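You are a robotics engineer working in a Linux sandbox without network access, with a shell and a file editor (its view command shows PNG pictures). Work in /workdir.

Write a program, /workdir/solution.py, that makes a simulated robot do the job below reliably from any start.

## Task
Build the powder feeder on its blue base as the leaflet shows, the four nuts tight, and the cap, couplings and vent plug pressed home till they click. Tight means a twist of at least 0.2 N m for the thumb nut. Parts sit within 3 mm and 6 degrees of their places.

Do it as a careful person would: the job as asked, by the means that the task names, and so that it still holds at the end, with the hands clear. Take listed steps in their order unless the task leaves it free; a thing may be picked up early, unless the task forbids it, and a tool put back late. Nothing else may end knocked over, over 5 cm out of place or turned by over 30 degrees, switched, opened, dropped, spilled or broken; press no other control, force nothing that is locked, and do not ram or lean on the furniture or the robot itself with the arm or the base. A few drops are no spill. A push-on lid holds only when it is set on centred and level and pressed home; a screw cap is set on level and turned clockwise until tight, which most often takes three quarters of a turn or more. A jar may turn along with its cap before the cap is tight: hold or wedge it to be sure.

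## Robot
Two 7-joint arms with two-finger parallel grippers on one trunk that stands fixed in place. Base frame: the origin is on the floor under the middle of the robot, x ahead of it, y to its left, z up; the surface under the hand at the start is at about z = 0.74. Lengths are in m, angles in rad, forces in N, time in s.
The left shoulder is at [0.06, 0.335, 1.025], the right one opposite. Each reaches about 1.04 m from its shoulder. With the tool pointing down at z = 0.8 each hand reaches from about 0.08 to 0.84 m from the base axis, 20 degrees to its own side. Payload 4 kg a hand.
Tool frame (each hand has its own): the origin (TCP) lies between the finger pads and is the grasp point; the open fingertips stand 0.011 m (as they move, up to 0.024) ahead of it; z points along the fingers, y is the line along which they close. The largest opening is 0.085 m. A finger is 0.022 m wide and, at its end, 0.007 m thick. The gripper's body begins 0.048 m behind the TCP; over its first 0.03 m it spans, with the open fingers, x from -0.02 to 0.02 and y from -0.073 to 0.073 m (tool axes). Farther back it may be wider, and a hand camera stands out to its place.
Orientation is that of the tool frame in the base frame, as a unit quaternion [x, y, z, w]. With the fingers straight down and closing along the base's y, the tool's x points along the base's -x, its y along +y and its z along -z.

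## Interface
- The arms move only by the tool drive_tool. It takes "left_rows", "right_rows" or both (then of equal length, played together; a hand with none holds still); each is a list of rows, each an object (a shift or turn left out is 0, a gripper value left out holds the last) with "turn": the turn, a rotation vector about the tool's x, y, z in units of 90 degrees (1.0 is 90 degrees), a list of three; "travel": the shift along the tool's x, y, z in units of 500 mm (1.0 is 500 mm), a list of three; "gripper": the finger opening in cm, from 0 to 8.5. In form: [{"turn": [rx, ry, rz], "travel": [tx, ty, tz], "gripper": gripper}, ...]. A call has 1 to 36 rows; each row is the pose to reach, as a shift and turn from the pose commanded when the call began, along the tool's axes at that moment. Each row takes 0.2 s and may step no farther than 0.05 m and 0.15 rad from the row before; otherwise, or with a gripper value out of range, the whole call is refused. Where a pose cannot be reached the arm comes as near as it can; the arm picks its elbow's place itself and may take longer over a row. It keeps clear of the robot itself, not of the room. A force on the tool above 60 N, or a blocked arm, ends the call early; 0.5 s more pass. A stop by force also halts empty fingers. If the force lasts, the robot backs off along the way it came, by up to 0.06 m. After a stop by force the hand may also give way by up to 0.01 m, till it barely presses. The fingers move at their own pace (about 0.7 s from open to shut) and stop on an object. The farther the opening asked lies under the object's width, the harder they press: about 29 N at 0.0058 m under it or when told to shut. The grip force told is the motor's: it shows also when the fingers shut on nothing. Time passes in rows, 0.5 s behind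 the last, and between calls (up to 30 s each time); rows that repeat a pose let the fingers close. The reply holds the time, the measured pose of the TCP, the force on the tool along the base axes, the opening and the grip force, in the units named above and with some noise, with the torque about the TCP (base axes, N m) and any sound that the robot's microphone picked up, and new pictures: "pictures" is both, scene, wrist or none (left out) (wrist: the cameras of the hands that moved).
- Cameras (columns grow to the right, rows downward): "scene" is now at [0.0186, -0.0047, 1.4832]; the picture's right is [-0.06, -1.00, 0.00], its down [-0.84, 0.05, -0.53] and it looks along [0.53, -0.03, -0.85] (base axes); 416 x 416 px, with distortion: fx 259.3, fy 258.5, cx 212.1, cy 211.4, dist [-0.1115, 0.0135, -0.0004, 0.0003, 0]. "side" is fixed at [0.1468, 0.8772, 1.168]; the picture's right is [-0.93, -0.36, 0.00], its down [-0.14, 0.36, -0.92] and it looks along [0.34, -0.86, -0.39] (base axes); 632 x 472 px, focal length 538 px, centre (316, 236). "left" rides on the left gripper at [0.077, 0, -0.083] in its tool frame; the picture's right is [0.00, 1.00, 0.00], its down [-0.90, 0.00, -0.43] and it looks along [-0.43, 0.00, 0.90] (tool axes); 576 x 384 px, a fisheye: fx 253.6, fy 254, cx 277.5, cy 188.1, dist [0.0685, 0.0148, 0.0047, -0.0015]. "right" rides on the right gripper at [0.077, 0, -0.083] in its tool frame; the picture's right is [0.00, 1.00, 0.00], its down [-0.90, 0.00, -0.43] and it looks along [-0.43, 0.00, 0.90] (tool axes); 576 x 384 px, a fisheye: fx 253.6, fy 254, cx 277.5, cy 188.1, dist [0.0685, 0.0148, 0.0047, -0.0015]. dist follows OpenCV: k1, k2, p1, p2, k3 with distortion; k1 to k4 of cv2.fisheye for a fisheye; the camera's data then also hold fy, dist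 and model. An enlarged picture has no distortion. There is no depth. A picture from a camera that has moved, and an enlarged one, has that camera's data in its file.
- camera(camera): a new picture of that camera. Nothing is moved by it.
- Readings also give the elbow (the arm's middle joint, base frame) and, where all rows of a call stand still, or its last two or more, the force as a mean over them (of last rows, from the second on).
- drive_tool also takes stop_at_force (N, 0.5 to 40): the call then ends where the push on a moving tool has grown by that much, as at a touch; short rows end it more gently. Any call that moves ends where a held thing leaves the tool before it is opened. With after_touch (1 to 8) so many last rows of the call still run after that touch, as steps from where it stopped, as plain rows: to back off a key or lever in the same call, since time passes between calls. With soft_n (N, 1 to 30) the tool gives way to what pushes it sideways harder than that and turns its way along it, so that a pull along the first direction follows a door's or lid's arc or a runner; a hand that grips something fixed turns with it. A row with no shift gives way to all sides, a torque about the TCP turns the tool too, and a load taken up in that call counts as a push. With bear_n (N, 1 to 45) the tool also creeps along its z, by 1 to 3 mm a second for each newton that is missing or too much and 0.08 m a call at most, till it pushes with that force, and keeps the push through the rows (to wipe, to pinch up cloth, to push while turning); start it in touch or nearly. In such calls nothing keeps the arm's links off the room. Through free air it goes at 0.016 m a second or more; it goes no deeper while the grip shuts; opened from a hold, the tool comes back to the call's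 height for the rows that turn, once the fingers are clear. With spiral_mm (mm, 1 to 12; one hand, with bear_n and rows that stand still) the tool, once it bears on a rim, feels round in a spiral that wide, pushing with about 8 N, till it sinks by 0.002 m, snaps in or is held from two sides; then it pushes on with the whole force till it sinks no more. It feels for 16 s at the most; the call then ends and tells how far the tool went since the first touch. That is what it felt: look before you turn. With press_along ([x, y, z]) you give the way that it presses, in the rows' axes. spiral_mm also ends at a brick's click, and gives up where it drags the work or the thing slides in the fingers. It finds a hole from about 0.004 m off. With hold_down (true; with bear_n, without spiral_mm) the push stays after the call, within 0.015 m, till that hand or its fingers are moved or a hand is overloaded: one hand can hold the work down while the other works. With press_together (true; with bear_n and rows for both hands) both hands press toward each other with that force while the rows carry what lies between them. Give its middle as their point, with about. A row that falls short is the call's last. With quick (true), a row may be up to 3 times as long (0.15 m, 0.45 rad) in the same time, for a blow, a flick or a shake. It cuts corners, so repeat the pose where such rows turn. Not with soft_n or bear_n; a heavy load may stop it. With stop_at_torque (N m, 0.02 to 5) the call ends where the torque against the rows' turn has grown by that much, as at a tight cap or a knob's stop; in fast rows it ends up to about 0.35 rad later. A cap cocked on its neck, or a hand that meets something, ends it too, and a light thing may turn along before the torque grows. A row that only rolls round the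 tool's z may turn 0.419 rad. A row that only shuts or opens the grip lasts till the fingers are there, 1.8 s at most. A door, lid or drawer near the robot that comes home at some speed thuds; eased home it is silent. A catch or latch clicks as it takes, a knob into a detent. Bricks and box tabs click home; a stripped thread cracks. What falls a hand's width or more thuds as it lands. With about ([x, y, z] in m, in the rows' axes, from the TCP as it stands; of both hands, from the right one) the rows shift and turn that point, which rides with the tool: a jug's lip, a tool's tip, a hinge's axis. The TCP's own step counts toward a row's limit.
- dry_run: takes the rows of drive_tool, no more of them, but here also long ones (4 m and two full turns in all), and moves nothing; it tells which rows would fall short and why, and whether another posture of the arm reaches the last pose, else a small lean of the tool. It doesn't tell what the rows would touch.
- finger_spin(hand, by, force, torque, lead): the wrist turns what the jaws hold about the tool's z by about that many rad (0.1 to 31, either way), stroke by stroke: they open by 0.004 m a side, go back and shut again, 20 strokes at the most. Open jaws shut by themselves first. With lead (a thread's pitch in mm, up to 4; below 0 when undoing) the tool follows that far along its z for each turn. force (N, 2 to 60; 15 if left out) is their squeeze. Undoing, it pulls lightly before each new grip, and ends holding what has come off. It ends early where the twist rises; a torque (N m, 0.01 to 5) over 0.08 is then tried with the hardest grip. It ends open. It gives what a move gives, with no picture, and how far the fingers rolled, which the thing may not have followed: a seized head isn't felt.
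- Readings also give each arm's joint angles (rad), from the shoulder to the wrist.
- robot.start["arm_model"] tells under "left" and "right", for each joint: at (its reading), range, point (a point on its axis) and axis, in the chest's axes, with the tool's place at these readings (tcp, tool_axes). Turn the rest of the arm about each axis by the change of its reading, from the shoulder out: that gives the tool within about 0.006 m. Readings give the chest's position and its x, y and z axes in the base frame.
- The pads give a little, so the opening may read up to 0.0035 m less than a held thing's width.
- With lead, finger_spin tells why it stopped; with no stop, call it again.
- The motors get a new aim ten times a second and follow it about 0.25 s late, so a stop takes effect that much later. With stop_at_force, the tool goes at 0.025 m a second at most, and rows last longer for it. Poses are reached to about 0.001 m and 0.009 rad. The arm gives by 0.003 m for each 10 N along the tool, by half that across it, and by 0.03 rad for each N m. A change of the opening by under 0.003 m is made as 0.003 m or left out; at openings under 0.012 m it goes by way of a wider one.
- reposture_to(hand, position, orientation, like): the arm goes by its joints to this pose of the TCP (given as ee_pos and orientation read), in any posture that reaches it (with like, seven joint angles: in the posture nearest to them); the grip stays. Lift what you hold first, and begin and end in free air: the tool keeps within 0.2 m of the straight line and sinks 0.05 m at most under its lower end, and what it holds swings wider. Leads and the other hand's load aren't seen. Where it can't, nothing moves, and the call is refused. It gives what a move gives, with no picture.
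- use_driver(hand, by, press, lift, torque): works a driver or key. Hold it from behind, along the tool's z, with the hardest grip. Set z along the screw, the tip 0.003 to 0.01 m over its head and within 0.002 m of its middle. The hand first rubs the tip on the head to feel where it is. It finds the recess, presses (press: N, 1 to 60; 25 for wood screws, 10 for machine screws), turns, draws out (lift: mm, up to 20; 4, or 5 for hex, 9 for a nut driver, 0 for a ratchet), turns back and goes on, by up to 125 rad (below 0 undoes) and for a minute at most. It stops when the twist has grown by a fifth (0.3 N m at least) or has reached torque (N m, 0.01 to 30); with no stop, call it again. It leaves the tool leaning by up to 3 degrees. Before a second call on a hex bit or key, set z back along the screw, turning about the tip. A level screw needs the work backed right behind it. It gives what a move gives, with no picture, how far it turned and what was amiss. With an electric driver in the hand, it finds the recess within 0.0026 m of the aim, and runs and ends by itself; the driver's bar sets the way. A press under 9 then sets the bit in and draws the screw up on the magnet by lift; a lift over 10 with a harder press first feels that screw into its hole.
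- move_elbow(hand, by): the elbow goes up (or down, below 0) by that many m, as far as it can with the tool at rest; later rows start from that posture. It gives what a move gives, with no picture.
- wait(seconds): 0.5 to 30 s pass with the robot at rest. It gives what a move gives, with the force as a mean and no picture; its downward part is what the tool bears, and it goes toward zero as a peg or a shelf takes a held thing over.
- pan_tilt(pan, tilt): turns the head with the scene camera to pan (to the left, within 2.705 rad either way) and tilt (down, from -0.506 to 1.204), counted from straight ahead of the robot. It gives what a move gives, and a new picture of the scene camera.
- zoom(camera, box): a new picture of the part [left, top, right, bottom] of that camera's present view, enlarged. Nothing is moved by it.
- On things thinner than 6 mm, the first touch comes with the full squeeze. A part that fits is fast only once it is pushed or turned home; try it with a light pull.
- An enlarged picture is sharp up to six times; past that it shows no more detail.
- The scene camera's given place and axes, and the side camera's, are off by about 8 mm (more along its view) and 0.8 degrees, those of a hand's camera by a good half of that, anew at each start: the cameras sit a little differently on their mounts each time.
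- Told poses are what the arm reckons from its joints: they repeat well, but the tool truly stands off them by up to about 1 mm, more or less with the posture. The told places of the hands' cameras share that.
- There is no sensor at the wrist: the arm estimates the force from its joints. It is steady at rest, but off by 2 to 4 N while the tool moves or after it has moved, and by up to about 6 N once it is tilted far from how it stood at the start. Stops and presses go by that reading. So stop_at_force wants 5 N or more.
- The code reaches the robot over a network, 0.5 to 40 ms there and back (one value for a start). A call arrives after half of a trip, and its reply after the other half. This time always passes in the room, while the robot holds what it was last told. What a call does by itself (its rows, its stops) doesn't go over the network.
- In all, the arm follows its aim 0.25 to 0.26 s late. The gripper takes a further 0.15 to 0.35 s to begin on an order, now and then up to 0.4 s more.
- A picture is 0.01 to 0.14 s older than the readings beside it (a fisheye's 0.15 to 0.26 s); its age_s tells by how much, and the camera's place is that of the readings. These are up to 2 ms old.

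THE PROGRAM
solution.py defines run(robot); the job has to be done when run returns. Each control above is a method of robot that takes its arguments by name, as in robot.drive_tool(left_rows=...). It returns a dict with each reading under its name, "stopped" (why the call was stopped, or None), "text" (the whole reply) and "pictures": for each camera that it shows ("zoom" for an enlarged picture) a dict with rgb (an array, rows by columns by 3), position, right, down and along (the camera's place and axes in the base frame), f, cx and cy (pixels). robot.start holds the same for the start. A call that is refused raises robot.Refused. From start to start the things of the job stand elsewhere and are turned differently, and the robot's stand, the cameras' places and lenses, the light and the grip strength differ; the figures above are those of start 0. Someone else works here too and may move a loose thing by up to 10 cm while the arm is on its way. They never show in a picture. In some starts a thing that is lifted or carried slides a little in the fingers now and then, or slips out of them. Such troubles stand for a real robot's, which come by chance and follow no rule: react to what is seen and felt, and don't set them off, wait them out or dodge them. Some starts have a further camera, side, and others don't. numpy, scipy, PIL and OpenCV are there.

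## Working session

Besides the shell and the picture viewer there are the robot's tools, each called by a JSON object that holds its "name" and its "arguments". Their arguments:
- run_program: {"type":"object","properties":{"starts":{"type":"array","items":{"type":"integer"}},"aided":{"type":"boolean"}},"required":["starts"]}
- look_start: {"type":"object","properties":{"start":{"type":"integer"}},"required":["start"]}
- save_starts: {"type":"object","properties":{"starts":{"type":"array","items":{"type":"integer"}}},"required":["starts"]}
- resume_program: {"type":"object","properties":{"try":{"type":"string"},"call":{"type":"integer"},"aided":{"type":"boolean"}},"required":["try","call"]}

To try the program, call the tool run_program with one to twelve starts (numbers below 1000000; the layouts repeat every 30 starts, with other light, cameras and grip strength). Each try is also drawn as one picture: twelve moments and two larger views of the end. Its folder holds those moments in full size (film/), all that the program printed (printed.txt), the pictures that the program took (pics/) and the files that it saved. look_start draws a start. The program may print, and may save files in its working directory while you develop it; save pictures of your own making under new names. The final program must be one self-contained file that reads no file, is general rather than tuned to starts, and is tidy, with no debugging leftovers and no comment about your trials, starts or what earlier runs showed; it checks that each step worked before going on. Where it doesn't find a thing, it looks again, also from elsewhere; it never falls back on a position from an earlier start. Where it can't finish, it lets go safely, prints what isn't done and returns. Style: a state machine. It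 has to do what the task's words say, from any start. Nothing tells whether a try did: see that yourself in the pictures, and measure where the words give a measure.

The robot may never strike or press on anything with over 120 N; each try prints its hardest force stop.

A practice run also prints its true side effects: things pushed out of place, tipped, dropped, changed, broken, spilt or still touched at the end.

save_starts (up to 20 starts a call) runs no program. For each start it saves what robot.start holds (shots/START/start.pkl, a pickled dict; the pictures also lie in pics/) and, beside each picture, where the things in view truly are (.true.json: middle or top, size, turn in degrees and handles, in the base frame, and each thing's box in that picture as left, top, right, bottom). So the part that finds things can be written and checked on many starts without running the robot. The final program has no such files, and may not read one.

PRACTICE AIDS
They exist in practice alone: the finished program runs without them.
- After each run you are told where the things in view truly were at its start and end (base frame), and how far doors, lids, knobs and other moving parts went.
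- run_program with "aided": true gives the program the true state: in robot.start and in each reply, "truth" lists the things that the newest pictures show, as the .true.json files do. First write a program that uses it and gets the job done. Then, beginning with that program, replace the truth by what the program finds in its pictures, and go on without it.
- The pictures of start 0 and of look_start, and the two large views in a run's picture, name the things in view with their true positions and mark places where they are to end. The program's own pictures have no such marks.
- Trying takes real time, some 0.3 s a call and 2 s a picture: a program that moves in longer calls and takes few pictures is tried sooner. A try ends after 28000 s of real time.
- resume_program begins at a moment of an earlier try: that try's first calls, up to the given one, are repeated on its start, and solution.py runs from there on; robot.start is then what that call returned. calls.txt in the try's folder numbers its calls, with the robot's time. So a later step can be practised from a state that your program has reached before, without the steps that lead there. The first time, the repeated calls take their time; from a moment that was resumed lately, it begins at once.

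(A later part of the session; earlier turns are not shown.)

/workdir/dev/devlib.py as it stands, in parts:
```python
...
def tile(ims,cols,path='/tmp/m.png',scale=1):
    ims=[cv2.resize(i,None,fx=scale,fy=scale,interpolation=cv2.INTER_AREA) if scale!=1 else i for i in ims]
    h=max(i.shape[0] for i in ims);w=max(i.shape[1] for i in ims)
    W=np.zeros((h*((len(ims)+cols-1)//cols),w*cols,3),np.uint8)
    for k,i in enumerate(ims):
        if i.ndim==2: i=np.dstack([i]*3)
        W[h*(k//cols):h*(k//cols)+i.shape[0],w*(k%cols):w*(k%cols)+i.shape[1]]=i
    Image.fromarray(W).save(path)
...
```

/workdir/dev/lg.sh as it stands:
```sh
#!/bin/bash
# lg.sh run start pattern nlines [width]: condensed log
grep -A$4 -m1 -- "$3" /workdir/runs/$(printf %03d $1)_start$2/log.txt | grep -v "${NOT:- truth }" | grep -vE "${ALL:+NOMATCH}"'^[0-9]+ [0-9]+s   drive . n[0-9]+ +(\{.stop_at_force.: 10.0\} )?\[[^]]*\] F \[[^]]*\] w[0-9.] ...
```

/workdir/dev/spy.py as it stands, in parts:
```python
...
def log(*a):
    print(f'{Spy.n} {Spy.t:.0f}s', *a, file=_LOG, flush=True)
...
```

```bash
cd /workdir; NOT='truth thumb' ALL= dev/lg.sh 19 51 ">> sieve" 60 210; ls runs/019_start51 | grep -E "sighttube" | tail -30
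```

```text
249 312s >> sieve r SET c2.7 hc1.0 w52 | d703 t30 s0.60 room 25 | d599 t30 s0.04 room 25
254 323s inspect sieve sup 0.84 [ 921.56 -363.02 739.5 ] z-axis[0. 0.] yaw -180.0 eye 175
257 326s confirm sieve sup 0.83 [ 921.49 -362.9 739.68] z-axis[0. 0.] yaw -180.0 eye 170
259 329s sink left 0.3 xy [ 0.14 -0.2 ] rot [ 0.17 -0.34 -0.19]
262 332s load [ 0.12 -0.06 0.19] [-0.14 0.26 0.18]
263 333s truth powder sieve [ 921. -363. 785. -56. 0.]
264 339s truth powder sieve [437. 168. 863. -42. 0.]
266 340s align sight tube sup 0.83 [538.67 191.02 798.56] z-axis[0. 0.] yaw 149.1 eye 215
267 342s truth powder sieve [539. 192. 879. -42. 0.]
269 343s measure_load sieve sup 0.82 [538.46 191.93 868.86] z-axis[ 0.09 -0.07] yaw -165.8 eye 148
269 343s measure_load sieve sup 0.82 [538.47 191.93 868.9 ] z-axis[ 0.06 -0.07] yaw -165.8 eye 148
269 343s load [-0.05 0.04 -0.02] [-0. -0.09 0. ]
270 343s confirm sight tube sup 0.00 [538.7 191.02 798.52] z-axis[0. 0.] yaw 149.1 eye 218
270 343s confirm sight tube sup 0.00 [538.7 191.02 798.52] z-axis[0. 0.] yaw 149.1 eye 218
270 343s !!! SETBACK ALIGN sieve the sight tube is not seen well
271 345s truth powder sieve [539. 192. 909. -42. 0.]
271 345s >> sieve r SET c0.7 hc1.0 w52 | d704 t30 s0.61 room 25 | d615 t30 s0.16 room 25
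272 348s truth powder sieve [537. 84. 862. 34. 0.]
274 349s align sight tube sup 0.72 [538.19 191.39 798.65] z-axis[0. 0.] yaw 149.1 eye 216
275 351s truth powder sieve [539. 191. 879. 33. 0.]
277 352s measure_load sieve sup 0.89 [538.41 191.37 868.62] z-axis[ 0.13 -0.12] yaw -91.0 eye 148
277 352s measure_load sieve sup 0.88 [538.41 191.38 868.61] z-axis[ 0.13 -0.13] yaw -91.0 eye 148
277 352s load [-0.06 0. 0.01] [-0.01 0. -0. ]
278 352s confirm sight tube sup 0.00 [538.19 191.39 798.65] z-axis[0. 0.] yaw 149.1 eye 218
278 352s confirm sight tube sup 0.00 [538.19 191.39 798.65] z-axis[0. 0.] yaw 149.1 eye 218
278 352s !!! SETBACK ALIGN sieve the sight tube is not seen well
279 353s truth powder sieve [539. 192. 909. 33. 0.]
279 353s >> sieve r SET c1.0 hc1.0 w52 | d704 t30 s0.61 room 25 | d690 t30 s0.42 room 25
280 355s truth powder sieve [536. 85. 862. 33. 0.]
282 356s align sight tube sup 0.69 [538.14 191.36 798.67] z-axis[0. 0.] yaw 149.1 eye 216
283 358s truth powder sieve [539. 191. 878. 63. 0.]
285 359s measure_load sieve sup 0.89 [538.38 191.34 868.56] z-axis[-0.26 0.01] yaw -61.2 eye 148
285 359s measure_load sieve sup 0.89 [538.37 191.34 868.56] z-axis[-0.26 -0.01] yaw -61.2 eye 148
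285 359s load [-0.03 0.01 0.01] [-0.01 -0.01 -0. ]
286 359s confirm sight tube sup 0.00 [538.13 191.36 798.67] z-axis[0. 0.] yaw 149.1 eye 218
286 359s confirm sight tube sup 0.00 [538.13 191.36 798.67] z-axis[0. 0.] yaw 149.1 eye 218
d_0019_240_measure_load_sighttube.jpg
d_0020_240_measure_load_sighttube.jpg
d_0022_249_verify_sighttube.jpg
d_0025_266_align_sighttube.jpg
d_0028_270_confirm_sighttube.jpg
d_0029_270_confirm_sighttube.jpg
d_0030_274_align_sighttube.jpg
d_0033_278_confirm_sighttube.jpg
d_0034_278_confirm_sighttube.jpg
d_0035_282_align_sighttube.jpg
d_0038_286_confirm_sighttube.jpg
d_0039_286_confirm_sighttube.jpg
d_0040_290_align_sighttube.jpg
d_0043_294_confirm_sighttube.jpg
d_0044_294_confirm_sighttube.jpg
d_0045_298_align_sighttube.jpg
d_0048_302_confirm_sighttube.jpg
d_0049_302_confirm_sighttube.jpg
d_0050_306_align_sighttube.jpg
d_0053_310_confirm_sighttube.jpg
d_0054_310_confirm_sighttube.jpg
d_0055_314_align_sighttube.jpg
d_0058_318_confirm_sighttube.jpg
d_0059_318_confirm_sighttube.jpg
d_0060_322_align_sighttube.jpg
d_0063_326_confirm_sighttube.jpg
d_0064_326_confirm_sighttube.jpg
d_0065_330_align_sighttube.jpg
d_0068_334_confirm_sighttube.jpg
d_0069_334_confirm_sighttube.jpg
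```

```bash
cd /workdir; python - <<'E'
exec(open('/workdir/dev/devlib.py').read())
d='runs/019_start51/'
ims=[np.array(Image.open(d+f).convert('RGB')) for f in ['d_0025_266_align_sighttube.jpg','d_0028_270_confirm_sighttube.jpg']]
tile(ims,2,scale=.7)
E
NOT='truth thumb' dev/lg.sh 19 31 "rack is not seen" 1; grep -n -B12 "rack is not seen" runs/019_start31/log.txt | cut -c1-170 | grep -v "drive\|ALIGN" | head -30
```

```text
682 1527s !!! SETBACK ALIGN green coupling the rack is not seen well
791-672 1518s  load [ 1.49 -0.06 -0.57] [ 0.15  0.04 -0.17]
795-677 1523s  align rack sup 0.79 [ 656.56 -263.04  739.43] z-axis[0. 0.] yaw -0.0 eye 192
797-680 1527s  measure_load green coupling sup 0.81 [ 624.19 -275.78  777.17] z-axis[-0.  -0.4] yaw -75.2 eye 157
798-680 1527s  measure_load green coupling sup 0.82 [ 624.28 -276.03  777.82] z-axis[ 0.04 -0.55] yaw -75.2 eye 156
799-680 1527s  load [ 0.11 -0.04 -0.01] [-0.    0.38 -0.  ]
800-682 1527s  confirm rack sup 0.18 [ 656.56 -263.04  739.45] z-axis[0. 0.] yaw -0.0 eye 195
801-682 1527s  confirm rack sup 0.18 [ 656.56 -263.04  739.45] z-axis[0. 0.] yaw -0.0 eye 195
--
805-683 1528s CHOOSE green coupling cpu 113 swivel 25 51
806-683 1528s >> green coupling r PARK rack c5.6 hc0.2 w16 | d597 t-25 s0.00 room 25 | d676 t65 s0.62 room 25
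809-687 1533s  align rack sup 0.84 [ 655.71 -264.15  739.42] z-axis[0. 0.] yaw -0.0 eye 194
811-690 1537s  measure_load green coupling sup 0.83 [ 623.62 -223.57  777.19] z-axis[ 0.18 -0.06] yaw -74.8 eye 157
812-690 1537s  measure_load green coupling sup 0.84 [ 623.71 -223.81  777.71] z-axis[ 0.19 -0.1 ] yaw -74.8 eye 156
813-690 1537s  load [ 0.12  0.04 -0.01] [-0.    0.17 -0.  ]
814-692 1537s  confirm rack sup 0.15 [ 655.71 -264.15  739.42] z-axis[0. 0.] yaw -0.0 eye 181
815-692 1537s  confirm rack sup 0.15 [ 655.71 -264.15  739.42] z-axis[0. 0.] yaw -0.0 eye 181
```

View /tmp/m.png

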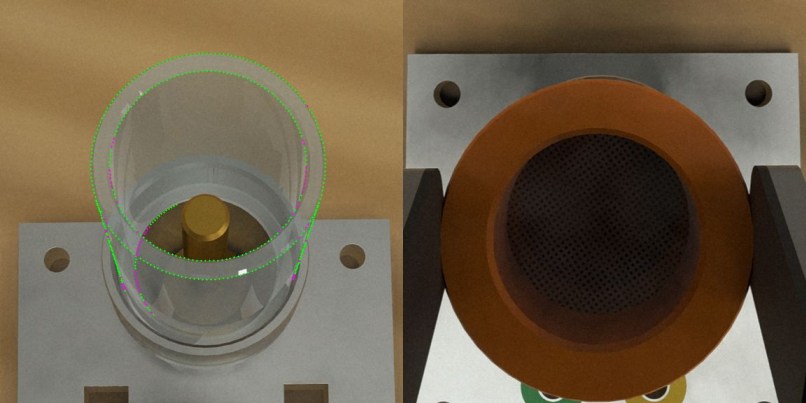

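```bash
cd /workdir; ls runs/019_start31 | grep -E "_(677|682|692|69.|70.)_.*rack"; python - <<'E'
exec(open('/workdir/dev/devlib.py').read())
d='/workdir/runs/019_start31/'
fs=[sorted(glob.glob(d+p))[0] for p in ('d_*_677_align_rack.jpg','d_*_682_confirm_rack.jpg','d_*_70?_confirm_rack.jpg')]
ims=[np.array(Image.open(f).convert('RGB')) for f in fs]
tile(ims,2,scale=.6)
E
```

```text
d_0153_677_align_rack.jpg
d_0156_682_confirm_rack.jpg
d_0157_682_confirm_rack.jpg
d_0161_692_confirm_rack.jpg
d_0162_692_confirm_rack.jpg
d_0163_696_align_rack.jpg
d_0166_701_confirm_rack.jpg
```

View /tmp/m.png

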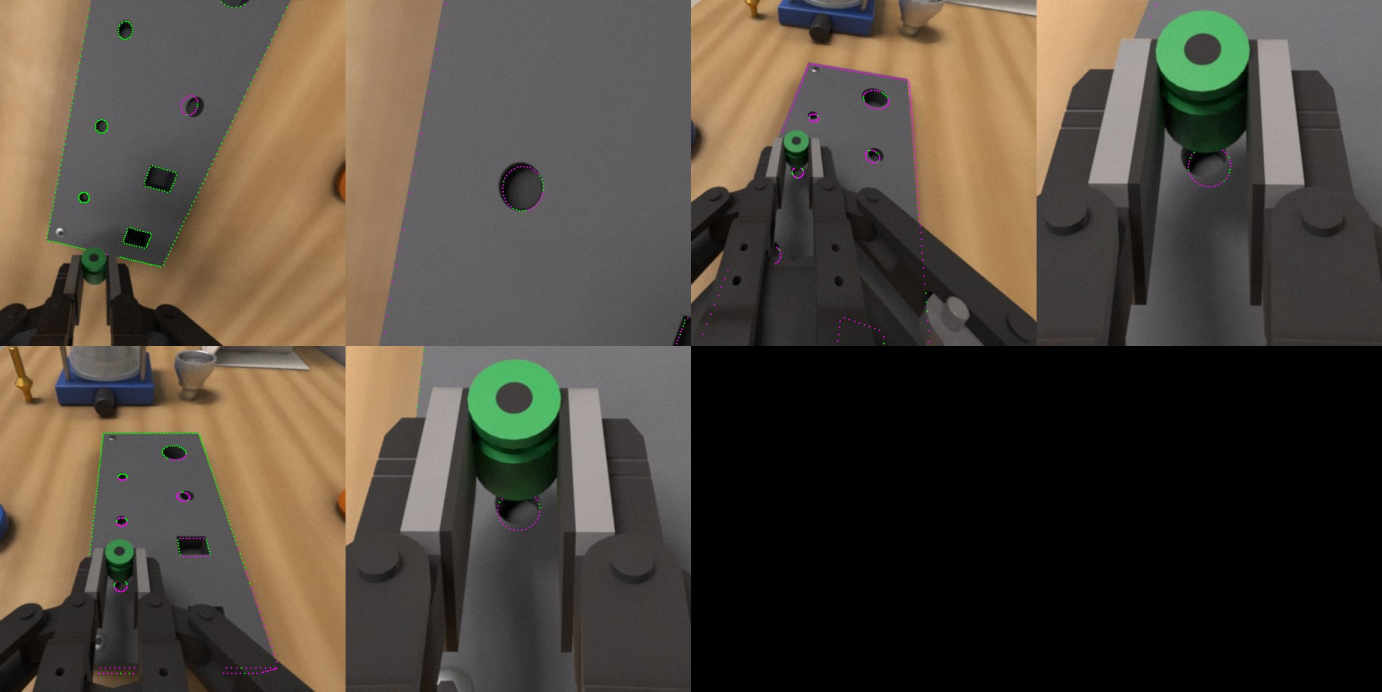

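```bash
cd /workdir; grep -B22 -A14 -m1 "white shoe stays" runs/019_start35/log.txt | grep -v "truth thumb" | sed -e "s/{'stop_at_force': 10.0}/sf/; s/the force on the tool changed by as much as was asked.*/FORCE/; s/ j \[[^]]*\]//; s/  */ /g" | cut -c1-200; echo; grep -B22 -A24 -m1 "vent plug stays" runs/019_start34/log.txt | grep -v "truth thumb" | sed -e "s/{'stop_at_force': 10.0}/sf/; s/the force on the tool changed by as much as was asked.*/FORCE/; s/ j \[[^]]*\]//; s/  */ /g" | cut -c1-200
```

```text
535 1348s measure_load white shoe sup 0.93 [607.03 143.88 846.13] z-axis[0.36 5.41] yaw -91.9 eye 198
535 1348s measure_load white shoe sup 0.85 [607.21 148.95 846.27] z-axis[ 0.25 -0.14] yaw -92.8 eye 198
535 1348s load [-0.01 0.04 0. ] [ 0.01 -0. -0.14]
537 1348s confirm cover sup 0.73 [610.09 112.38 821.77] z-axis[0. 0.] yaw -92.0 eye 226
537 1348s INSERT white shoe cpu 73 swivel 30 -6
538 1350s truth white spreader shoe [607. 141. 876. -92. 20.]
538 1350s drive l n3 sf [607.1 159.2 913.2] F [ 2. -0.2 1. ] w28.0 g32 
539 1351s truth white spreader shoe [608. 141. 873. -92. 20.]
539 1351s drive l n1 sf [607.3 158.9 909.9] F [2.1 0.4 1.5] w28.0 g32 
540 1352s truth white spreader shoe [608. 140. 871. -92. 20.]
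540 1352s drive l n1 sf [607.9 159. 908.7] F [1.6 0.3 1.7] w28.0 g32 
541 1354s truth white spreader shoe [609. 140. 860. -92. 20.]
541 1354s drive l n15 sf [607.9 159. 896.9] F [1.8 0.4 2.3] w28.0 g32 stopped in row 8 (left hand): FORCE
541 1354s sink left 31.4 xy [0.33 0.09] rot [0.33 0.3 0.37]
543 1355s measure_load white shoe sup 0.92 [608.29 148.03 822.49] z-axis[-0.36 0.37] yaw -91.9 eye 198
543 1355s measure_load white shoe sup 0.93 [608.12 142.97 822.91] z-axis[-0.17 5.84] yaw -92.0 eye 198
543 1355s measure_load white shoe sup 0.89 [608.21 148.05 822.4 ] z-axis[-0.14 0.31] yaw -92.6 eye 198
543 1355s load [-0.02 0. 0. ] [ 0. -0.01 -0.02]
544 1356s drive l n11 sf [608. 159.2 896.9] F [1.5 0.2 2.5] w28.0 g31 stopped in row 4 (left hand): FORCE
544 1356s sink left 31.4 xy [0.43 0.29] rot [0.33 0.29 0.36]
545 1373s truth white spreader shoe [608. 137. 860. -93. 21.]
545 1373s drive l n12 {'bear_n': 12, 'press_along': [-0.622, 0.01, 0.783], 'spiral_mm': 3} [608. 155.3 896.8] F [5.6 0.6 8.3] w28.0 g32 the left tool went since the first touch: [-0.0004, -0.0037, -0.
545 1373s !!! SETBACK INSERT white shoe the white shoe stays 31 mm above its seat
545 1373s RECOVER white shoe cpu 73 swivel 32 -6
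546 1374s truth white spreader shoe [607. 137. 886. -92. 20.]
546 1374s drive l n3 [607. 155.7 922.7] F [ 1.3 1.2 -0.1] w28.0 g32 
546 1374s CHOOSE white shoe cpu 73 swivel 31 -6
546 1374s >> white shoe l PARK c3.6 hc0.1 w28 | d580 t38 s0.26 room -2 | d596 t38 s0.11 room 25
546 1374s ALIGN white shoe cpu 73 swivel 31 -6
547 1379s truth white spreader shoe [ 530. -146. 794. -105. 20.]
547 1379s drive l n17 [ 533.6 -127.8 831.2] F [2.4 0.7 0.5] w28.0 g32 
549 1380s measure_load white shoe sup 0.92 [ 531.57 -138.3 756.37] z-axis[-0.51 0.21] yaw -104.9 eye 198
549 1380s measure_load white shoe sup 0.78 [ 530.28 -143.31 756.36] z-axis[0.91 5.62] yaw -105.0 eye 198
549 1380s measure_load white shoe sup 0.89 [ 531.48 -138.25 756.33] z-axis[-0.29 0.12] yaw -105.6 eye 198
549 1380s load [-0.06 -0.03 0.01] [-0.01 -0.06 0.1 ]
549 1380s INSERT white shoe cpu 74 swivel 35 -6
550 1381s truth white spreader shoe [ 530. -147. 787. -105. 20.]

965 1908s INSERT vent plug cpu 157 swivel -22 -12
966 1910s drive l n3 sf [ 626.3 -164. 797.5] F [-1.7 -1.1 0.4] w18.0 g40 
967 1910s drive l n2 sf [ 626.1 -163. 794.4] F [-2.4 0. 0.3] w18.0 g40 
968 1911s drive l n1 sf [ 626.1 -162.9 791.9] F [-1.8 0.4 -0.4] w18.0 g40 
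969 1912s truth powder sieve [534. 104. 939. 144. 5.]
969 1912s truth hopper lid [535. 105. 951. 0. 5.]
969 1912s drive l n3 sf [ 629.8 -163.6 791.9] F [-2.1 1.4 -0.9] w18.0 g40 the left forearm leant on something, up to 19 N
969 1912s sink left 6.4 xy [ 3.41 -0.31] rot [0.39 0.09 0.68]
970 1913s wait the left forearm leant on something, up to 19 N
971 1913s measure_load vent plug sup 0.85 [ 625.37 -181.92 764.09] z-axis[-0.61 0.37] yaw -104.8 eye 143
971 1913s measure_load vent plug sup 0.85 [ 625.4 -181.82 764.19] z-axis[-0.65 0.24] yaw -104.8 eye 143
971 1913s load [ 0.05 -0.01 -0.02] [ 0. 0.01 -0. ]
972 1915s truth stirrer cone [ 531. 104. 878. -126. 1.]
972 1915s truth sight tube [530. 104. 910. 33. 1.]
972 1915s truth powder sieve [531. 104. 947. 142. 23.]
972 1915s truth hopper lid [535. 106. 958. -1. 23.]
972 1915s drive l n3 sf [ 631.2 -162.2 791.5] F [-2. -0.2 -0.5] w18.0 g40 the left forearm leant on something, up to 36 N | hardest press of base, trunk or arm so far: 36 N
972 1915s sink left 6.0 xy [4.81 1.09] rot [0.39 0.37 0.9 ]
973 1917s truth sight tube [532. 104. 909. 33. 0.]
973 1917s truth powder sieve [534. 105. 946. 141. 23.]
973 1917s truth hopper lid [538. 107. 957. -2. 23.]
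973 1917s drive l n12 {'bear_n': 12, 'press_along': [-0.909, 0.03, 0.416], 'spiral_mm': 3} [ 638.3 -164.1 793.3] F [-2.3 0.6 0. ] w18.0 g39 the left forearm leant on something, up to 71 N | hardest pr
973 1917s !!! SETBACK INSERT vent plug the vent plug stays 8 mm above its seat
973 1917s RECOVER vent plug cpu 157 swivel -21 -12
974 1918s truth powder sieve [531. 104. 937. 144. 0.]
974 1918s truth hopper lid [531. 104. 949. 0. 0.]
974 1918s drive l n3 [ 637.1 -163.8 822. ] F [-2.1 1.7 -0.3] w18.0 g40 the left forearm leant on something, up to 5 N | hardest press of base, trunk or arm so far: 71 N | stops so far: 1
974 1918s CHOOSE vent plug cpu 157 swivel -20 -12
974 1918s >> vent plug l PARK rack c4.7 hc0.3 w18 | d644 t-25 s0.41 room 25 | d657 t65 s0.55 room 25
974 1918s ALIGN vent plug cpu 158 swivel -20 -12
975 1920s drive l n5 [650.8 -61.3 817.5] F [-0.1 0.3 0.6] w18.0 g39 hardest press of base, trunk or arm so far: 71 N | stops so far: 1
976 1922s drive l n7 [ 639.8 -27.8 1066.6] F [-0.7 0.6 -0.7] w18.0 g40 hardest press of base, trunk or arm so far: 71 N | stops so far: 1
977 1925s repos l n0 {'hand': 'left', 'position': [0.64, -0.028, 1.067], 'like': [0.253, 0.936, -0.294, 0.465, -0.296, 1.66, 1.255], 'orientation': [-0.63, 0.729, -0.152, -0.218]} [ 639.9 -27.4 1066.4
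978 1927s drive l n7 [651.6 -62.7 820. ] F [-2.1 -0.7 1.6] w18.0 g40 hardest press of base, trunk or arm so far: 71 N | stops so far: 1
979 1928s wait hardest press of base, trunk or arm so far: 71 N | stops so far: 1
981 1928s align rack sup 0.87 [ 654.21 -113.16 740.11] z-axis[0. 0.] yaw 0.0 eye 190
982 1934s drive l n22 [ 605. -187.3 806.2] F [ 0.7 -2.1 -1.3] w18.0 g40 hardest press of base, trunk or arm so far: 71 N | stops so far: 1
983 1935s wait hardest press of base, trunk or arm so far: 71 N | stops so far: 1
984 1935s measure_load vent plug sup 0.85 [ 622.49 -181.85 777.77] z-axis[-0.09 -0.17] yaw 14.9 eye 143
984 1935s measure_load vent plug sup 0.86 [ 622.18 -181.93 778.12] z-axis[ 0.24 -0.08] yaw 15.0 eye 143
984 1935s load [-0.06 0.04 -0.02] [0. 0.02 0. ]
986 1935s confirm rack sup 0.74 [ 654.27 -113.18 739.96] z-axis[0. 0.] yaw -0.1 eye 208
986 1935s INSERT vent plug cpu 159 swivel -87 -12
987 1936s drive l n3 sf [ 604.5 -186.3 798.5] F [ 1.5 -1.4 -1.8] w18.0 g40 hardest press of base, trunk or arm so far: 71 N | stops so far: 1
988 1937s drive l n2 sf [ 604.2 -186.7 795.2] F [ 1.9 -1.7 -1.9] w18.0 g40 hardest press of base, trunk or arm so far: 71 N | stops so far: 1
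989 1938s drive l n1 sf [ 604.2 -186.4 793. ] F [ 1.6 -2. -2.9] w18.0 g40 hardest press of base, trunk or arm so far: 71 N | stops so far: 1
990 1940s drive l n3 sf [ 604.7 -185.9 785.7] F [ 2.3 -1.5 -2.3] w18.0 g40 hardest press of base, trunk or arm so far: 71 N | stops so far: 1
```

```bash
cd /workdir; cat > dev/stats.py <<'E'
"""stats.py runs...: lowest supports per (check, part), setbacks, ends"""
import sys,glob,re,collections,numpy as np
S=collections.defaultdict(list)
for run in sys.argv[1:]:
  for d in sorted(glob.glob(f'/workdir/runs/{int(run):03d}_start*')):
    s=d.split('start')[-1]; last={}
    for l in open(d+'/log.txt'):
        m=re.match(r'(\d+) \S+  (\w+) ([a-z ]+) sup ([\d.]+)',l)
        if m:
            k=(m[2],m[3],m[1]); last[k]=max(last.get(k,0),float(m[4]))
    for (w,p,n),v in last.items(): S[w,p].append((v,s))
for w in sorted({k[0] for k in S}):
    print(w)
    for k in sorted(S):
        if k[0]==w:
            v=sorted(S[k]); print(f'   {k[1]:16s} n{len(v):3d} med {v[len(v)//2][0]:.2f} low',' '.join(f'{a:.2f}@{s}' for a,s in v[:4]))
E
python dev/stats.py 19; tail -qn1 runs/019_*/log.txt
```

```text
align
   base             n 36 med 0.80 low 0.69@31 0.75@34 0.75@38 0.76@44
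   cover            n 98 med 0.83 low 0.70@31 0.72@51 0.74@31 0.75@31
   funnel           n 23 med 0.85 low 0.75@33 0.76@34 0.76@42 0.78@51
   lid              n  8 med 0.73 low 0.68@33 0.69@31 0.72@32 0.72@44
   rack             n 26 med 0.87 low 0.72@34 0.79@31 0.84@31 0.84@31
   sieve            n 10 med 0.85 low 0.80@33 0.82@31 0.83@35 0.83@36
   sight tube       n 19 med 0.78 low 0.69@51 0.69@51 0.69@51 0.72@51
confirm
   base             n 36 med 0.75 low 0.55@34 0.59@34 0.62@35 0.63@37
   black shoe       n  9 med 0.78 low 0.72@37 0.73@44 0.75@32 0.76@31
   cap              n  7 med 0.96 low 0.95@44 0.96@35 0.96@37 0.96@41
   chamber ring     n 25 med 0.64 low 0.58@38 0.59@34 0.59@38 0.59@38
   cover            n103 med 0.79 low 0.57@31 0.59@31 0.62@34 0.63@31
   disc             n  7 med 0.89 low 0.60@44 0.79@37 0.86@31 0.89@32
   funnel           n 34 med 0.69 low 0.40@36 0.51@44 0.53@36 0.58@35
   glide ring       n  8 med 0.87 low 0.80@37 0.80@38 0.85@44 0.86@34
   green coupling   n 15 med 0.94 low 0.78@31 0.89@44 0.92@32 0.93@31
   lid              n 18 med 0.74 low 0.43@32 0.56@36 0.60@34 0.66@31
   nut              n 31 med 0.82 low 0.54@44 0.60@34 0.65@41 0.68@35
   rack             n 26 med 0.73 low 0.15@31 0.18@31 0.43@33 0.50@31
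   sieve            n 21 med 0.74 low 0.37@36 0.57@41 0.57@44 0.58@33
   sight tube       n 31 med 0.64 low 0.00@51 0.00@51 0.00@51 0.00@51
   stirrer          n 11 med 0.89 low 0.50@35 0.72@33 0.87@31 0.87@34
   vent plug        n 25 med 0.91 low 0.02@41 0.05@41 0.07@41 0.11@41
   white shoe       n  8 med 0.80 low 0.49@35 0.75@35 0.77@41 0.80@34
   yellow coupling  n 21 med 0.94 low 0.53@44 0.78@41 0.88@31 0.91@37
inspect
   black shoe       n  9 med 0.99 low 0.76@34 0.77@31 0.80@37 0.92@34
   cap              n  7 med 1.00 low 0.94@34 0.97@37 1.00@31 1.00@32
   chamber ring     n 26 med 0.78 low 0.03@32 0.71@38 0.71@38 0.75@37
   cover            n  7 med 0.83 low 0.77@31 0.83@32 0.83@34 0.83@37
   disc             n  7 med 0.94 low 0.85@37 0.92@31 0.93@35 0.94@34
   funnel           n 12 med 0.70 low 0.65@34 0.68@35 0.68@38 0.68@51
   glide ring       n 11 med 0.87 low 0.17@38 0.18@38 0.18@38 0.82@37
   green coupling   n 15 med 0.94 low 0.84@37 0.85@31 0.85@32 0.89@37
   lid              n 10 med 0.72 low 0.65@33 0.65@34 0.65@36 0.68@41
   nut              n 31 med 0.89 low 0.80@34 0.82@31 0.85@32 0.86@41
   sieve            n 12 med 0.88 low 0.48@35 0.82@31 0.82@37 0.84@35
   sight tube       n 12 med 0.86 low 0.75@33 0.75@42 0.79@34 0.80@32
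   stirrer          n 11 med 0.96 low 0.89@33 0.93@37 0.94@35 0.96@31
   vent plug        n 32 med 0.89 low 0.03@41 0.17@35 0.24@35 0.27@35
   white shoe       n  9 med 0.81 low 0.42@35 0.68@35 0.78@35 0.80@44
   yellow coupling  n 21 med 0.93 low 0.82@37 0.84@31 0.84@32 0.84@35
measure_load
   black shoe       n 10 med 0.79 low 0.60@34 0.71@37 0.72@31 0.72@34
   cap              n  7 med 0.89 low 0.82@34 0.86@32 0.87@44 0.89@41
   chamber ring     n 25 med 0.57 low 0.49@34 0.51@31 0.53@38 0.53@38
   cover            n  9 med 0.80 low 0.79@31 0.79@34 0.79@37 0.80@41
   disc             n  7 med 0.91 low 0.89@35 0.89@37 0.90@34 0.91@31
   funnel           n 12 med 0.73 low 0.68@31 0.69@35 0.69@37 0.70@33
   glide ring       n  9 med 0.84 low 0.61@38 0.83@31 0.83@34 0.83@37
   green coupling   n 18 med 0.89 low 0.81@31 0.82@31 0.83@31 0.84@31
   lid              n 10 med 0.77 low 0.72@35 0.76@31 0.76@33 0.76@34
   nut              n 31 med 0.84 low 0.78@41 0.79@31 0.80@32 0.80@37
   sieve            n 19 med 0.85 low 0.74@33 0.81@36 0.81@51 0.82@51
   sight tube       n 12 med 0.71 low 0.61@33 0.68@34 0.68@42 0.69@37
   stirrer          n 11 med 0.79 low 0.71@33 0.74@44 0.78@32 0.78@37
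   vent plug        n 22 med 0.85 low 0.68@33 0.73@31 0.77@31 0.77@37
   white shoe       n 13 med 0.83 low 0.68@31 0.69@34 0.69@37 0.70@41
   yellow coupling  n 20 med 0.90 low 0.83@37 0.83@37 0.86@32 0.86@37
measure_nut
   cover            n168 med 0.80 low 0.56@35 0.57@31 0.58@34 0.59@31
   nut              n168 med 0.79 low 0.56@32 0.59@34 0.64@32 0.65@34
verify
   black shoe       n  7 med 0.87 low 0.81@37 0.82@34 0.87@31 0.87@32
   cap              n  7 med 0.95 low 0.94@35 0.94@37 0.95@32 0.95@44
   chamber ring     n  7 med 0.58 low 0.54@37 0.55@31 0.57@44 0.58@32
   cover            n  7 med 0.81 low 0.80@31 0.80@34 0.80@44 0.81@37
   disc             n  7 med 0.92 low 0.91@34 0.91@37 0.92@35 0.92@41
   funnel           n 11 med 0.72 low 0.69@37 0.70@36 0.71@33 0.72@31
   glide ring       n  7 med 0.90 low 0.88@44 0.89@37 0.90@35 0.90@41
   green coupling   n  7 med 0.95 low 0.91@31 0.95@32 0.95@35 0.95@37
   lid              n 10 med 0.74 low 0.71@32 0.71@37 0.72@33 0.72@35
   sieve            n 10 med 0.86 low 0.82@33 0.85@31 0.85@37 0.86@34
   sight tube       n 11 med 0.86 low 0.72@33 0.82@31 0.82@34 0.85@37
   stirrer          n 11 med 0.90 low 0.83@37 0.84@33 0.87@31 0.87@32
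   vent plug        n  8 med 0.96 low 0.83@33 0.86@31 0.87@37 0.88@36
   white shoe       n  7 med 0.83 low 0.63@35 0.74@37 0.78@31 0.83@34
   yellow coupling  n  7 med 0.95 low 0.93@31 0.94@32 0.94@35 0.95@37
960 1878s END cpu 150 rss 280
931 1854s END cpu 133 rss 275
303 380s END cpu 56 rss 278
1024 1990s END cpu 160 rss 279
950 2133s END cpu 648 rss 280
287 356s END cpu 48 rss 276
995 1994s END cpu 175 rss 279
877 1110s END cpu 305 rss 285
1187 2253s END cpu 310 rss 272
390 492s END cpu 65 rss 277
896 1847s END cpu 113 rss 278
341 428s END cpu 65 rss 274
```

```bash
cd /workdir; NOT='truth thumb' dev/lg.sh 19 35 ">> white shoe" 75 170 | head -60; grep -c "leant" runs/019_*/log.txt; grep -i "white sp" -A12 shots/5/pics/000_scene.true.json | tr -d ' \n' | cut -c1-300
```

```text
509 1315s >> white shoe l SET c1.4 hc0.1 w28 | d660 t18 s0.00 room 15 | d574 t18 s0.00 room 6
512 1319s inspect white shoe sup 0.68 [737.4 55.16 738.07] z-axis[0. 0.] yaw 11.4 eye 223
512 1319s inspect white shoe sup 0.68 [737.13 55.02 738.81] z-axis[0. 0.] yaw 11.4 eye 222
515 1324s confirm white shoe sup 0.75 [737.19 54.89 738.72] z-axis[0. 0.] yaw 11.4 eye 212
517 1327s sink left 0.2 xy [-0.01 -0.03] rot [ 0.03 -0.07 0.22]
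520 1330s load [-0.16 -0.09 0.58] [-0.05 -0.05 -0.15]
521 1331s truth white spreader shoe [738. 55. 803. 11. 0.]
522 1336s truth white spreader shoe [612. 244. 833. -92. 0.]
525 1337s align cover sup 0.82 [610.14 113.03 821.37] z-axis[0. 0.] yaw -92.0 eye 188
526 1340s truth white spreader shoe [608. 149. 874. -92. 0.]
528 1341s measure_load white shoe sup 0.63 [607.32 148.56 845.81] z-axis[ 0.17 -0.05] yaw -92.2 eye 188
528 1341s measure_load white shoe sup 0.93 [608.07 169.36 841.68] z-axis[ -0.62 -19.7 ] yaw -92.3 eye 198
528 1341s measure_load white shoe sup 0.89 [608.34 169.36 841.82] z-axis[ -0.74 -19.74] yaw -93.0 eye 198
528 1341s load [-21.14 0.02 -2.53] [ -0.01 -20.12 0.22]
528 1341s >> white shoe l SET c2.3 hc0.1 w28 | d580 t38 s0.26 room -2 | d563 t38 s0.27 room 6
529 1344s truth white spreader shoe [612. 239. 800. -92. 20.]
532 1344s align cover sup 0.80 [610.22 112.37 821.78] z-axis[0. 0.] yaw -91.9 eye 196
533 1347s truth white spreader shoe [608. 141. 883. -92. 20.]
535 1348s measure_load white shoe sup 0.92 [607.21 148.93 845.73] z-axis[ 0.15 -0.05] yaw -91.9 eye 198
535 1348s measure_load white shoe sup 0.93 [607.03 143.88 846.13] z-axis[0.36 5.41] yaw -91.9 eye 198
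535 1348s measure_load white shoe sup 0.85 [607.21 148.95 846.27] z-axis[ 0.25 -0.14] yaw -92.8 eye 198
535 1348s load [-0.01 0.04 0. ] [ 0.01 -0. -0.14]
537 1348s confirm cover sup 0.73 [610.09 112.38 821.77] z-axis[0. 0.] yaw -92.0 eye 226
538 1350s truth white spreader shoe [607. 141. 876. -92. 20.]
539 1351s truth white spreader shoe [608. 141. 873. -92. 20.]
540 1352s truth white spreader shoe [608. 140. 871. -92. 20.]
541 1354s truth white spreader shoe [609. 140. 860. -92. 20.]
541 1354s drive l n15 sf [607.9 159. 896.9] F [1.8 0.4 2.3] w28.0 g32 stopped in row 8 (left hand): FORCE
541 1354s sink left 31.4 xy [0.33 0.09] rot [0.33 0.3 0.37]
543 1355s measure_load white shoe sup 0.92 [608.29 148.03 822.49] z-axis[-0.36 0.37] yaw -91.9 eye 198
543 1355s measure_load white shoe sup 0.93 [608.12 142.97 822.91] z-axis[-0.17 5.84] yaw -92.0 eye 198
543 1355s measure_load white shoe sup 0.89 [608.21 148.05 822.4 ] z-axis[-0.14 0.31] yaw -92.6 eye 198
543 1355s load [-0.02 0. 0. ] [ 0. -0.01 -0.02]
544 1356s drive l n11 sf [608. 159.2 896.9] F [1.5 0.2 2.5] w28.0 g31 stopped in row 4 (left hand): FORCE
544 1356s sink left 31.4 xy [0.43 0.29] rot [0.33 0.29 0.36]
545 1373s truth white spreader shoe [608. 137. 860. -93. 21.]
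545 1373s drive l n12 {'bear_n': 12, 'press_along': [-0.622, 0.01, 0.783], 'spiral_mm': 3} [608. 155.3 896.8] F [5.6 0.6 8.3] w28.0 g32 the left tool went since the first
545 1373s !!! SETBACK INSERT white shoe the white shoe stays 31 mm above its seat
546 1374s truth white spreader shoe [607. 137. 886. -92. 20.]
546 1374s >> white shoe l PARK c3.6 hc0.1 w28 | d580 t38 s0.26 room -2 | d596 t38 s0.11 room 25
547 1379s truth white spreader shoe [ 530. -146. 794. -105. 20.]
549 1380s measure_load white shoe sup 0.92 [ 531.57 -138.3 756.37] z-axis[-0.51 0.21] yaw -104.9 eye 198
549 1380s measure_load white shoe sup 0.78 [ 530.28 -143.31 756.36] z-axis[0.91 5.62] yaw -105.0 eye 198
549 1380s measure_load white shoe sup 0.89 [ 531.48 -138.25 756.33] z-axis[-0.29 0.12] yaw -105.6 eye 198
549 1380s load [-0.06 -0.03 0.01] [-0.01 -0.06 0.1 ]
550 1381s truth white spreader shoe [ 530. -147. 787. -105. 20.]
551 1382s truth white spreader shoe [ 530. -147. 785. -105. 20.]
552 1382s truth white spreader shoe [ 530. -146. 781. -105. 20.]
runs/019_start31/log.txt:0
runs/019_start32/log.txt:1
runs/019_start33/log.txt:0
runs/019_start34/log.txt:5
runs/019_start35/log.txt:0
runs/019_start36/log.txt:0
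runs/019_start37/log.txt:0
runs/019_start38/log.txt:0
runs/019_start41/log.txt:0
runs/019_start42/log.txt:0
runs/019_start44/log.txt:0
runs/019_start51/log.txt:0
{"time_s":0.0,"things":[{"name":"feederdrivebase","centre":[0.61,0.095,0.793],"size":[0.18,0.144,0.107],"yaw":-92.0,"tilt":0,"foot_top_z":[0.74,0.847],"box":[201,214,247,260]},{"name":"glidering","centre":[0.656,0.447,0.745],"size":[0.044,0.044,0.01],"yaw":111.0,"tilt":0,"foot_top_z":[0.74,0.75],"bo
```

```bash
cd /workdir; grep -B6 -A3 "leant" runs/019_start32/log.txt | cut -c1-260; python - <<'E'
exec(open('/workdir/dev/devlib.py').read())
d='/workdir/runs/019_start35/'
fs=sorted(glob.glob(d+'d_*_528_measure*'))[:2]+sorted(glob.glob(d+'d_*_535_measure*'))[:1]+sorted(glob.glob(d+'d_*_543_measure*'))[:1]
ims=[np.array(Image.open(f).convert('RGB')) for f in fs]
tile(ims,4,scale=.68)
E
```

```text
886 1792s   drive l n5  [ 450.6 -198.5  815.5] F [ 0.4  0.2 -0.5] w18.1 g36 j [ 1.   0.9 -0.2  1.5  1.1  0.6 -1.7] 
889 1794s  align rack sup 0.90 [ 605.18 -162.03  740.19] z-axis[0. 0.] yaw 0.0 eye 234
890 1801s    truth stirrer cone [ 565.   99.  878. -164.    0.]
890 1801s    truth sight tube [562.  97. 912.  81.   7.]
890 1801s    truth powder sieve [559.  95. 940.  53.   7.]
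890 1801s    truth hopper lid [557.  94. 951.  64.   7.]
890 1801s   drive l n31  [ 580.5 -209.8  805.5] F [0.8 1.6 1.3] w18.1 g35 j [ 0.1  1.7 -1.4  0.9  0.4  0.9  1.4] the left forearm leant on something, up to 35 N | hardest press of base, trunk or arm so far: 32 N
891 1802s    wait hardest press of base, trunk or arm so far: 32 N
892 1802s  measure_load vent plug sup 0.87 [ 573.61 -229.76  777.37] z-axis[-0.12 -0.59] yaw -105.0 eye 147
892 1802s  measure_load vent plug sup 0.88 [ 573.44 -230.26  776.64] z-axis[-0.01 -0.2 ] yaw -105.0 eye 148
```

View /tmp/m.png

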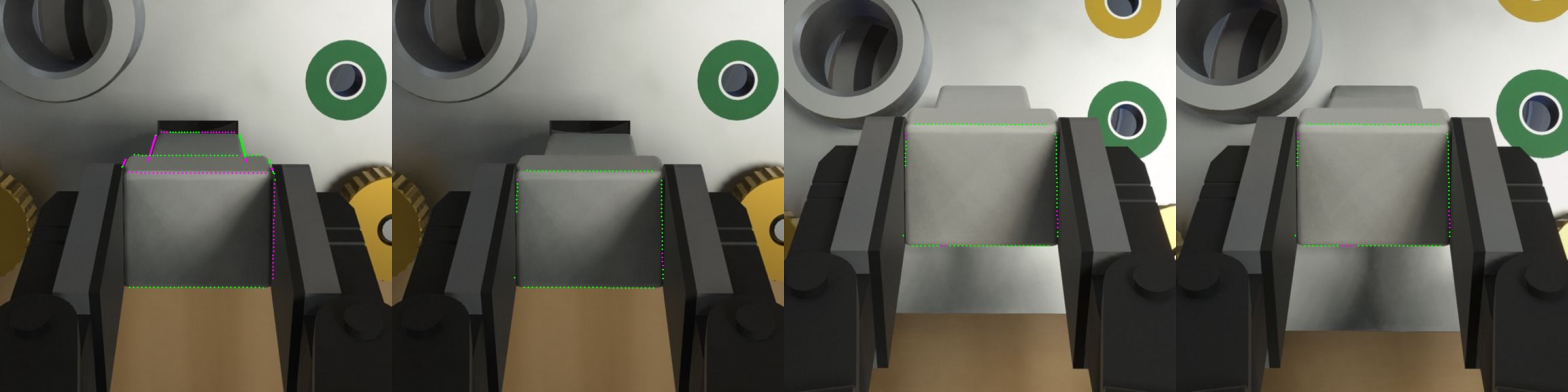

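```bash
cd /workdir; for s in 31 37; do echo == $s; grep -E "finge . n0|>> nut|measure_nut nut" runs/019_start$s/log.txt | sed -E "s/\{'hand': '[a-z]*', //; s/ F \[[^]]*\]//; s/ j \[[^]]*\]//; s/  */ /g; s/z-axis.*//; s/'lead.*\}//" | cut -c1-230 | head -60; done | head -75
```

```text
== 31
276 316s >> nut r RUN_DOWN c0.1 hc0.0 w28 | d500 t0 s0.25 room 14 | d660 t0 s0.00 room 12
305 342s measure_nut nut sup 0.78 [542.02 89.48 839.32] 
307 407s finge r n0 'by': 20.0,  [541.6 89.2 864.5] w41.0 g0 fingers rolled: 15.708 | strokes: 6
310 408s measure_nut nut sup 0.76 [542.75 89.97 836.41] 
312 469s finge r n0 'by': 15.959253948185118,  [542. 89.3 862.3] w41.0 g0 fingers rolled: 12.566 | strokes: 5
315 470s measure_nut nut sup 0.77 [542.23 89.67 833.97] 
317 499s finge r n0 'by': 3.3932539481851163,  [541.7 89.2 860.2] w41.0 g0 fingers rolled: 3.386 | strokes: 3
320 500s measure_nut nut sup 0.76 [541.13 88.88 832.67] 
321 502s >> nut r SCREW c0.2 hc0.0 w28 | d563 t0 s0.00 room 15 | d685 t0 s0.34 room 12
350 532s measure_nut nut sup 0.76 [649.49 -19.26 839.09] 
352 597s finge r n0 'by': 20.0,  [649.4 -18.9 863.9] w40.7 g0 fingers rolled: 16.057 | strokes: 6
355 598s measure_nut nut sup 0.78 [650.49 -18.12 836.02] 
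357 672s finge r n0 'by': 20.0,  [649.7 -18.7 860.5] w40.7 g0 fingers rolled: 15.708 | strokes: 6
360 673s measure_nut nut sup 0.77 [650.02 -18.62 832.94] 
362 726s finge r n0 'by': 20.0,  [649.2 -19.4 859. ] w40.7 g0 fingers rolled: 6.964 | strokes: 5 | stopped: the twist at the wrist rose to the torque asked for
365 726s measure_nut nut sup 0.79 [648.95 -19.61 831.81] 
366 728s >> nut r SCREW c0.1 hc0.0 w28 | d494 t0 s0.28 room 12 | d594 t0 s0.00 room 12
394 755s measure_nut nut sup 0.76 [541.66 -18.69 839.24] 
396 821s finge r n0 'by': 20.0,  [541.2 -18.7 865. ] w41.0 g0 fingers rolled: 16.057 | strokes: 6
399 822s measure_nut nut sup 0.78 [543.14 -17.73 835.41] 
401 896s finge r n0 'by': 20.0,  [541.7 -18.6 860.4] w41.0 g0 fingers rolled: 15.708 | strokes: 6
404 897s measure_nut nut sup 0.78 [542.64 -18.18 832.38] 
406 948s finge r n0 'by': 20.0,  [541.6 -18.2 859.7] w40.7 g0 fingers rolled: 4.939 | strokes: 5 | stopped: the twist at the wrist rose to the torque asked for
409 948s measure_nut nut sup 0.76 [541.29 -18.41 831.88] 
410 950s >> nut l SCREW c0.1 hc0.0 w28 | d575 t0 s0.00 room 25 | d656 t0 s0.00 room 12
440 984s measure_nut nut sup 0.74 [650.1 88.54 839.77] 
442 1047s finge l n0 'by': 20.0,  [649.6 89. 864.4] w40.7 g0 fingers rolled: 15.01 | strokes: 6
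445 1048s measure_nut nut sup 0.76 [650.69 88.64 835.32] 
447 1109s finge l n0 'by': 20.0,  [649.6 88.7 860.4] w40.7 g0 fingers rolled: 12.566 | strokes: 5
450 1110s measure_nut nut sup 0.74 [650.69 88.59 832.56] 
452 1176s finge l n0 'by': 20.0,  [649.7 89.3 856.8] w40.3 g0 fingers rolled: 9.652 | strokes: 6 | stopped: the twist at the wrist rose to the torque asked for
455 1176s measure_nut nut sup 0.74 [649.96 88.7 832.1 ] 
456 1178s >> nut l SCREW c0.0 hc0.0 w28 | d560 t0 s0.00 room 12 | d560 t0 s0.00 room 12
465 1183s measure_nut nut sup 0.79 [541.99 89.41 833.37] 
467 1217s finge l n0 'by': 20.0,  [542.1 89.5 859.9] w40.7 g0 fingers rolled: 5.603 | strokes: 4 | stopped: the twist at the wrist rose to the torque asked for
470 1218s measure_nut nut sup 0.83 [542.24 89.55 831.16] 
471 1220s >> nut l SCREW c0.0 hc0.0 w28 | d615 t0 s0.00 room 12 | d615 t0 s0.00 room 12
481 1227s measure_nut nut sup 0.82 [541.3 -18.39 832.02] 
483 1244s finge l n0 'by': 20.0,  [541.5 -18.8 859.5] w40.7 g0 fingers rolled: 0.541 | strokes: 2 | stopped: the twist at the wrist rose to the torque asked for
486 1245s measure_nut nut sup 0.80 [541.28 -18.53 832.01] 
487 1246s >> nut l SCREW c0.0 hc0.0 w28 | d656 t0 s0.93 room 12 | d656 t0 s0.00 room 12
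497 1252s measure_nut nut sup 0.78 [650.01 88.84 832.05] 
499 1268s finge l n0 'by': 20.0,  [649.9 89. 859.3] w40.7 g0 fingers rolled: 0.192 | strokes: 2 | stopped: the twist at the wrist rose to the torque asked for
502 1269s measure_nut nut sup 0.80 [649.93 88.81 832. ] 
503 1270s >> nut r SCREW c0.5 hc0.0 w28 | d686 t0 s0.35 room 12 | d686 t0 s0.35 room 12
514 1282s measure_nut nut sup 0.80 [649.33 -19.41 831.45] 
516 1297s finge r n0 'by': 20.0,  [649.5 -19.2 858.2] w40.7 g0 fingers rolled: 0.017 | strokes: 2 | stopped: the twist at the wrist rose to the torque asked for
519 1298s measure_nut nut sup 0.79 [649.36 -19.23 831.62] 
== 37
247 294s >> nut l RUN_DOWN c0.1 hc0.0 w28 | d581 t0 s0.25 room 25 | d557 t0 s0.00 room 12
276 322s measure_nut nut sup 0.81 [382.05 -94.28 838.57] 
278 387s finge l n0 'by': 20.0,  [382.2 -95. 863.4] w41.6 g0 fingers rolled: 15.882 | strokes: 6
281 388s measure_nut nut sup 0.73 [382.11 -94.51 836.27] 
283 448s finge l n0 'by': 15.785253948185117,  [382.2 -95.1 861.8] w41.6 g0 fingers rolled: 12.566 | strokes: 5
286 450s measure_nut nut sup 0.74 [382.09 -94.4 833.91] 
288 480s finge l n0 'by': 3.2192539481851163,  [382.5 -94.7 860.8] w41.6 g0 fingers rolled: 3.211 | strokes: 3
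291 480s measure_nut nut sup 0.80 [382.32 -94.39 832.28] 
292 482s >> nut r SCREW c0.1 hc0.0 w28 | d547 t0 s0.04 room 25 | d574 t0 s0.00 room 12
322 517s measure_nut nut sup 0.79 [492.6 10.64 838.95] 
324 582s finge r n0 'by': 20.0,  [492.8 10.9 864. ] w41.2 g0 fingers rolled: 16.057 | strokes: 6
327 583s measure_nut nut sup 0.82 [492.98 10.88 835.94] 
329 656s finge r n0 'by': 20.0,  [493.2 10.8 860.5] w41.2 g0 fingers rolled: 15.708 | strokes: 6
332 657s measure_nut nut sup 0.81 [492.85 10.76 832.7 ] 
334 710s finge r n0 'by': 20.0,  [492.1 10.4 858.7] w41.2 g0 fingers rolled: 6.964 | strokes: 5 | stopped: the twist at the wrist rose to the torque asked for
337 711s measure_nut nut sup 0.79 [492.65 10.84 831.41] 
338 713s >> nut l SCREW c0.4 hc0.0 w28 | d469 t0 s0.38 room 13 | d627 t0 s0.00 room 12
369 750s measure_nut nut sup 0.76 [490.57 -96.9 838.94] 
371 814s finge l n0 'by': 20.0,  [490.2 -96.6 863.3] w41.2 g0 fingers rolled: 15.359 | strokes: 6
374 815s measure_nut nut sup 0.81 [490.73 -96.84 835.96] 
376 875s finge l n0 'by': 20.0,  [490.6 -97.4 860.4] w41.2 g0 fingers rolled: 12.741 | strokes: 5
379 876s measure_nut nut sup 0.82 [490.63 -97.06 833.22] 
381 930s finge l n0 'by': 20.0,  [490.7 -96.9 859.7] w41.2 g0 fingers rolled: 8.046 | strokes: 5 | stopped: it turns too hard, or the strokes slip, at about 0.30 N m
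384 931s measure_nut nut sup 0.81 [490.69 -96.98 831.61] 
386 948s finge l n0 'by': 20.0,  [490.5 -96.9 858.9] w41.2 g0 fingers rolled: 0.646 | strokes: 2 | stopped: the twist at the wrist rose to the torque asked for
```

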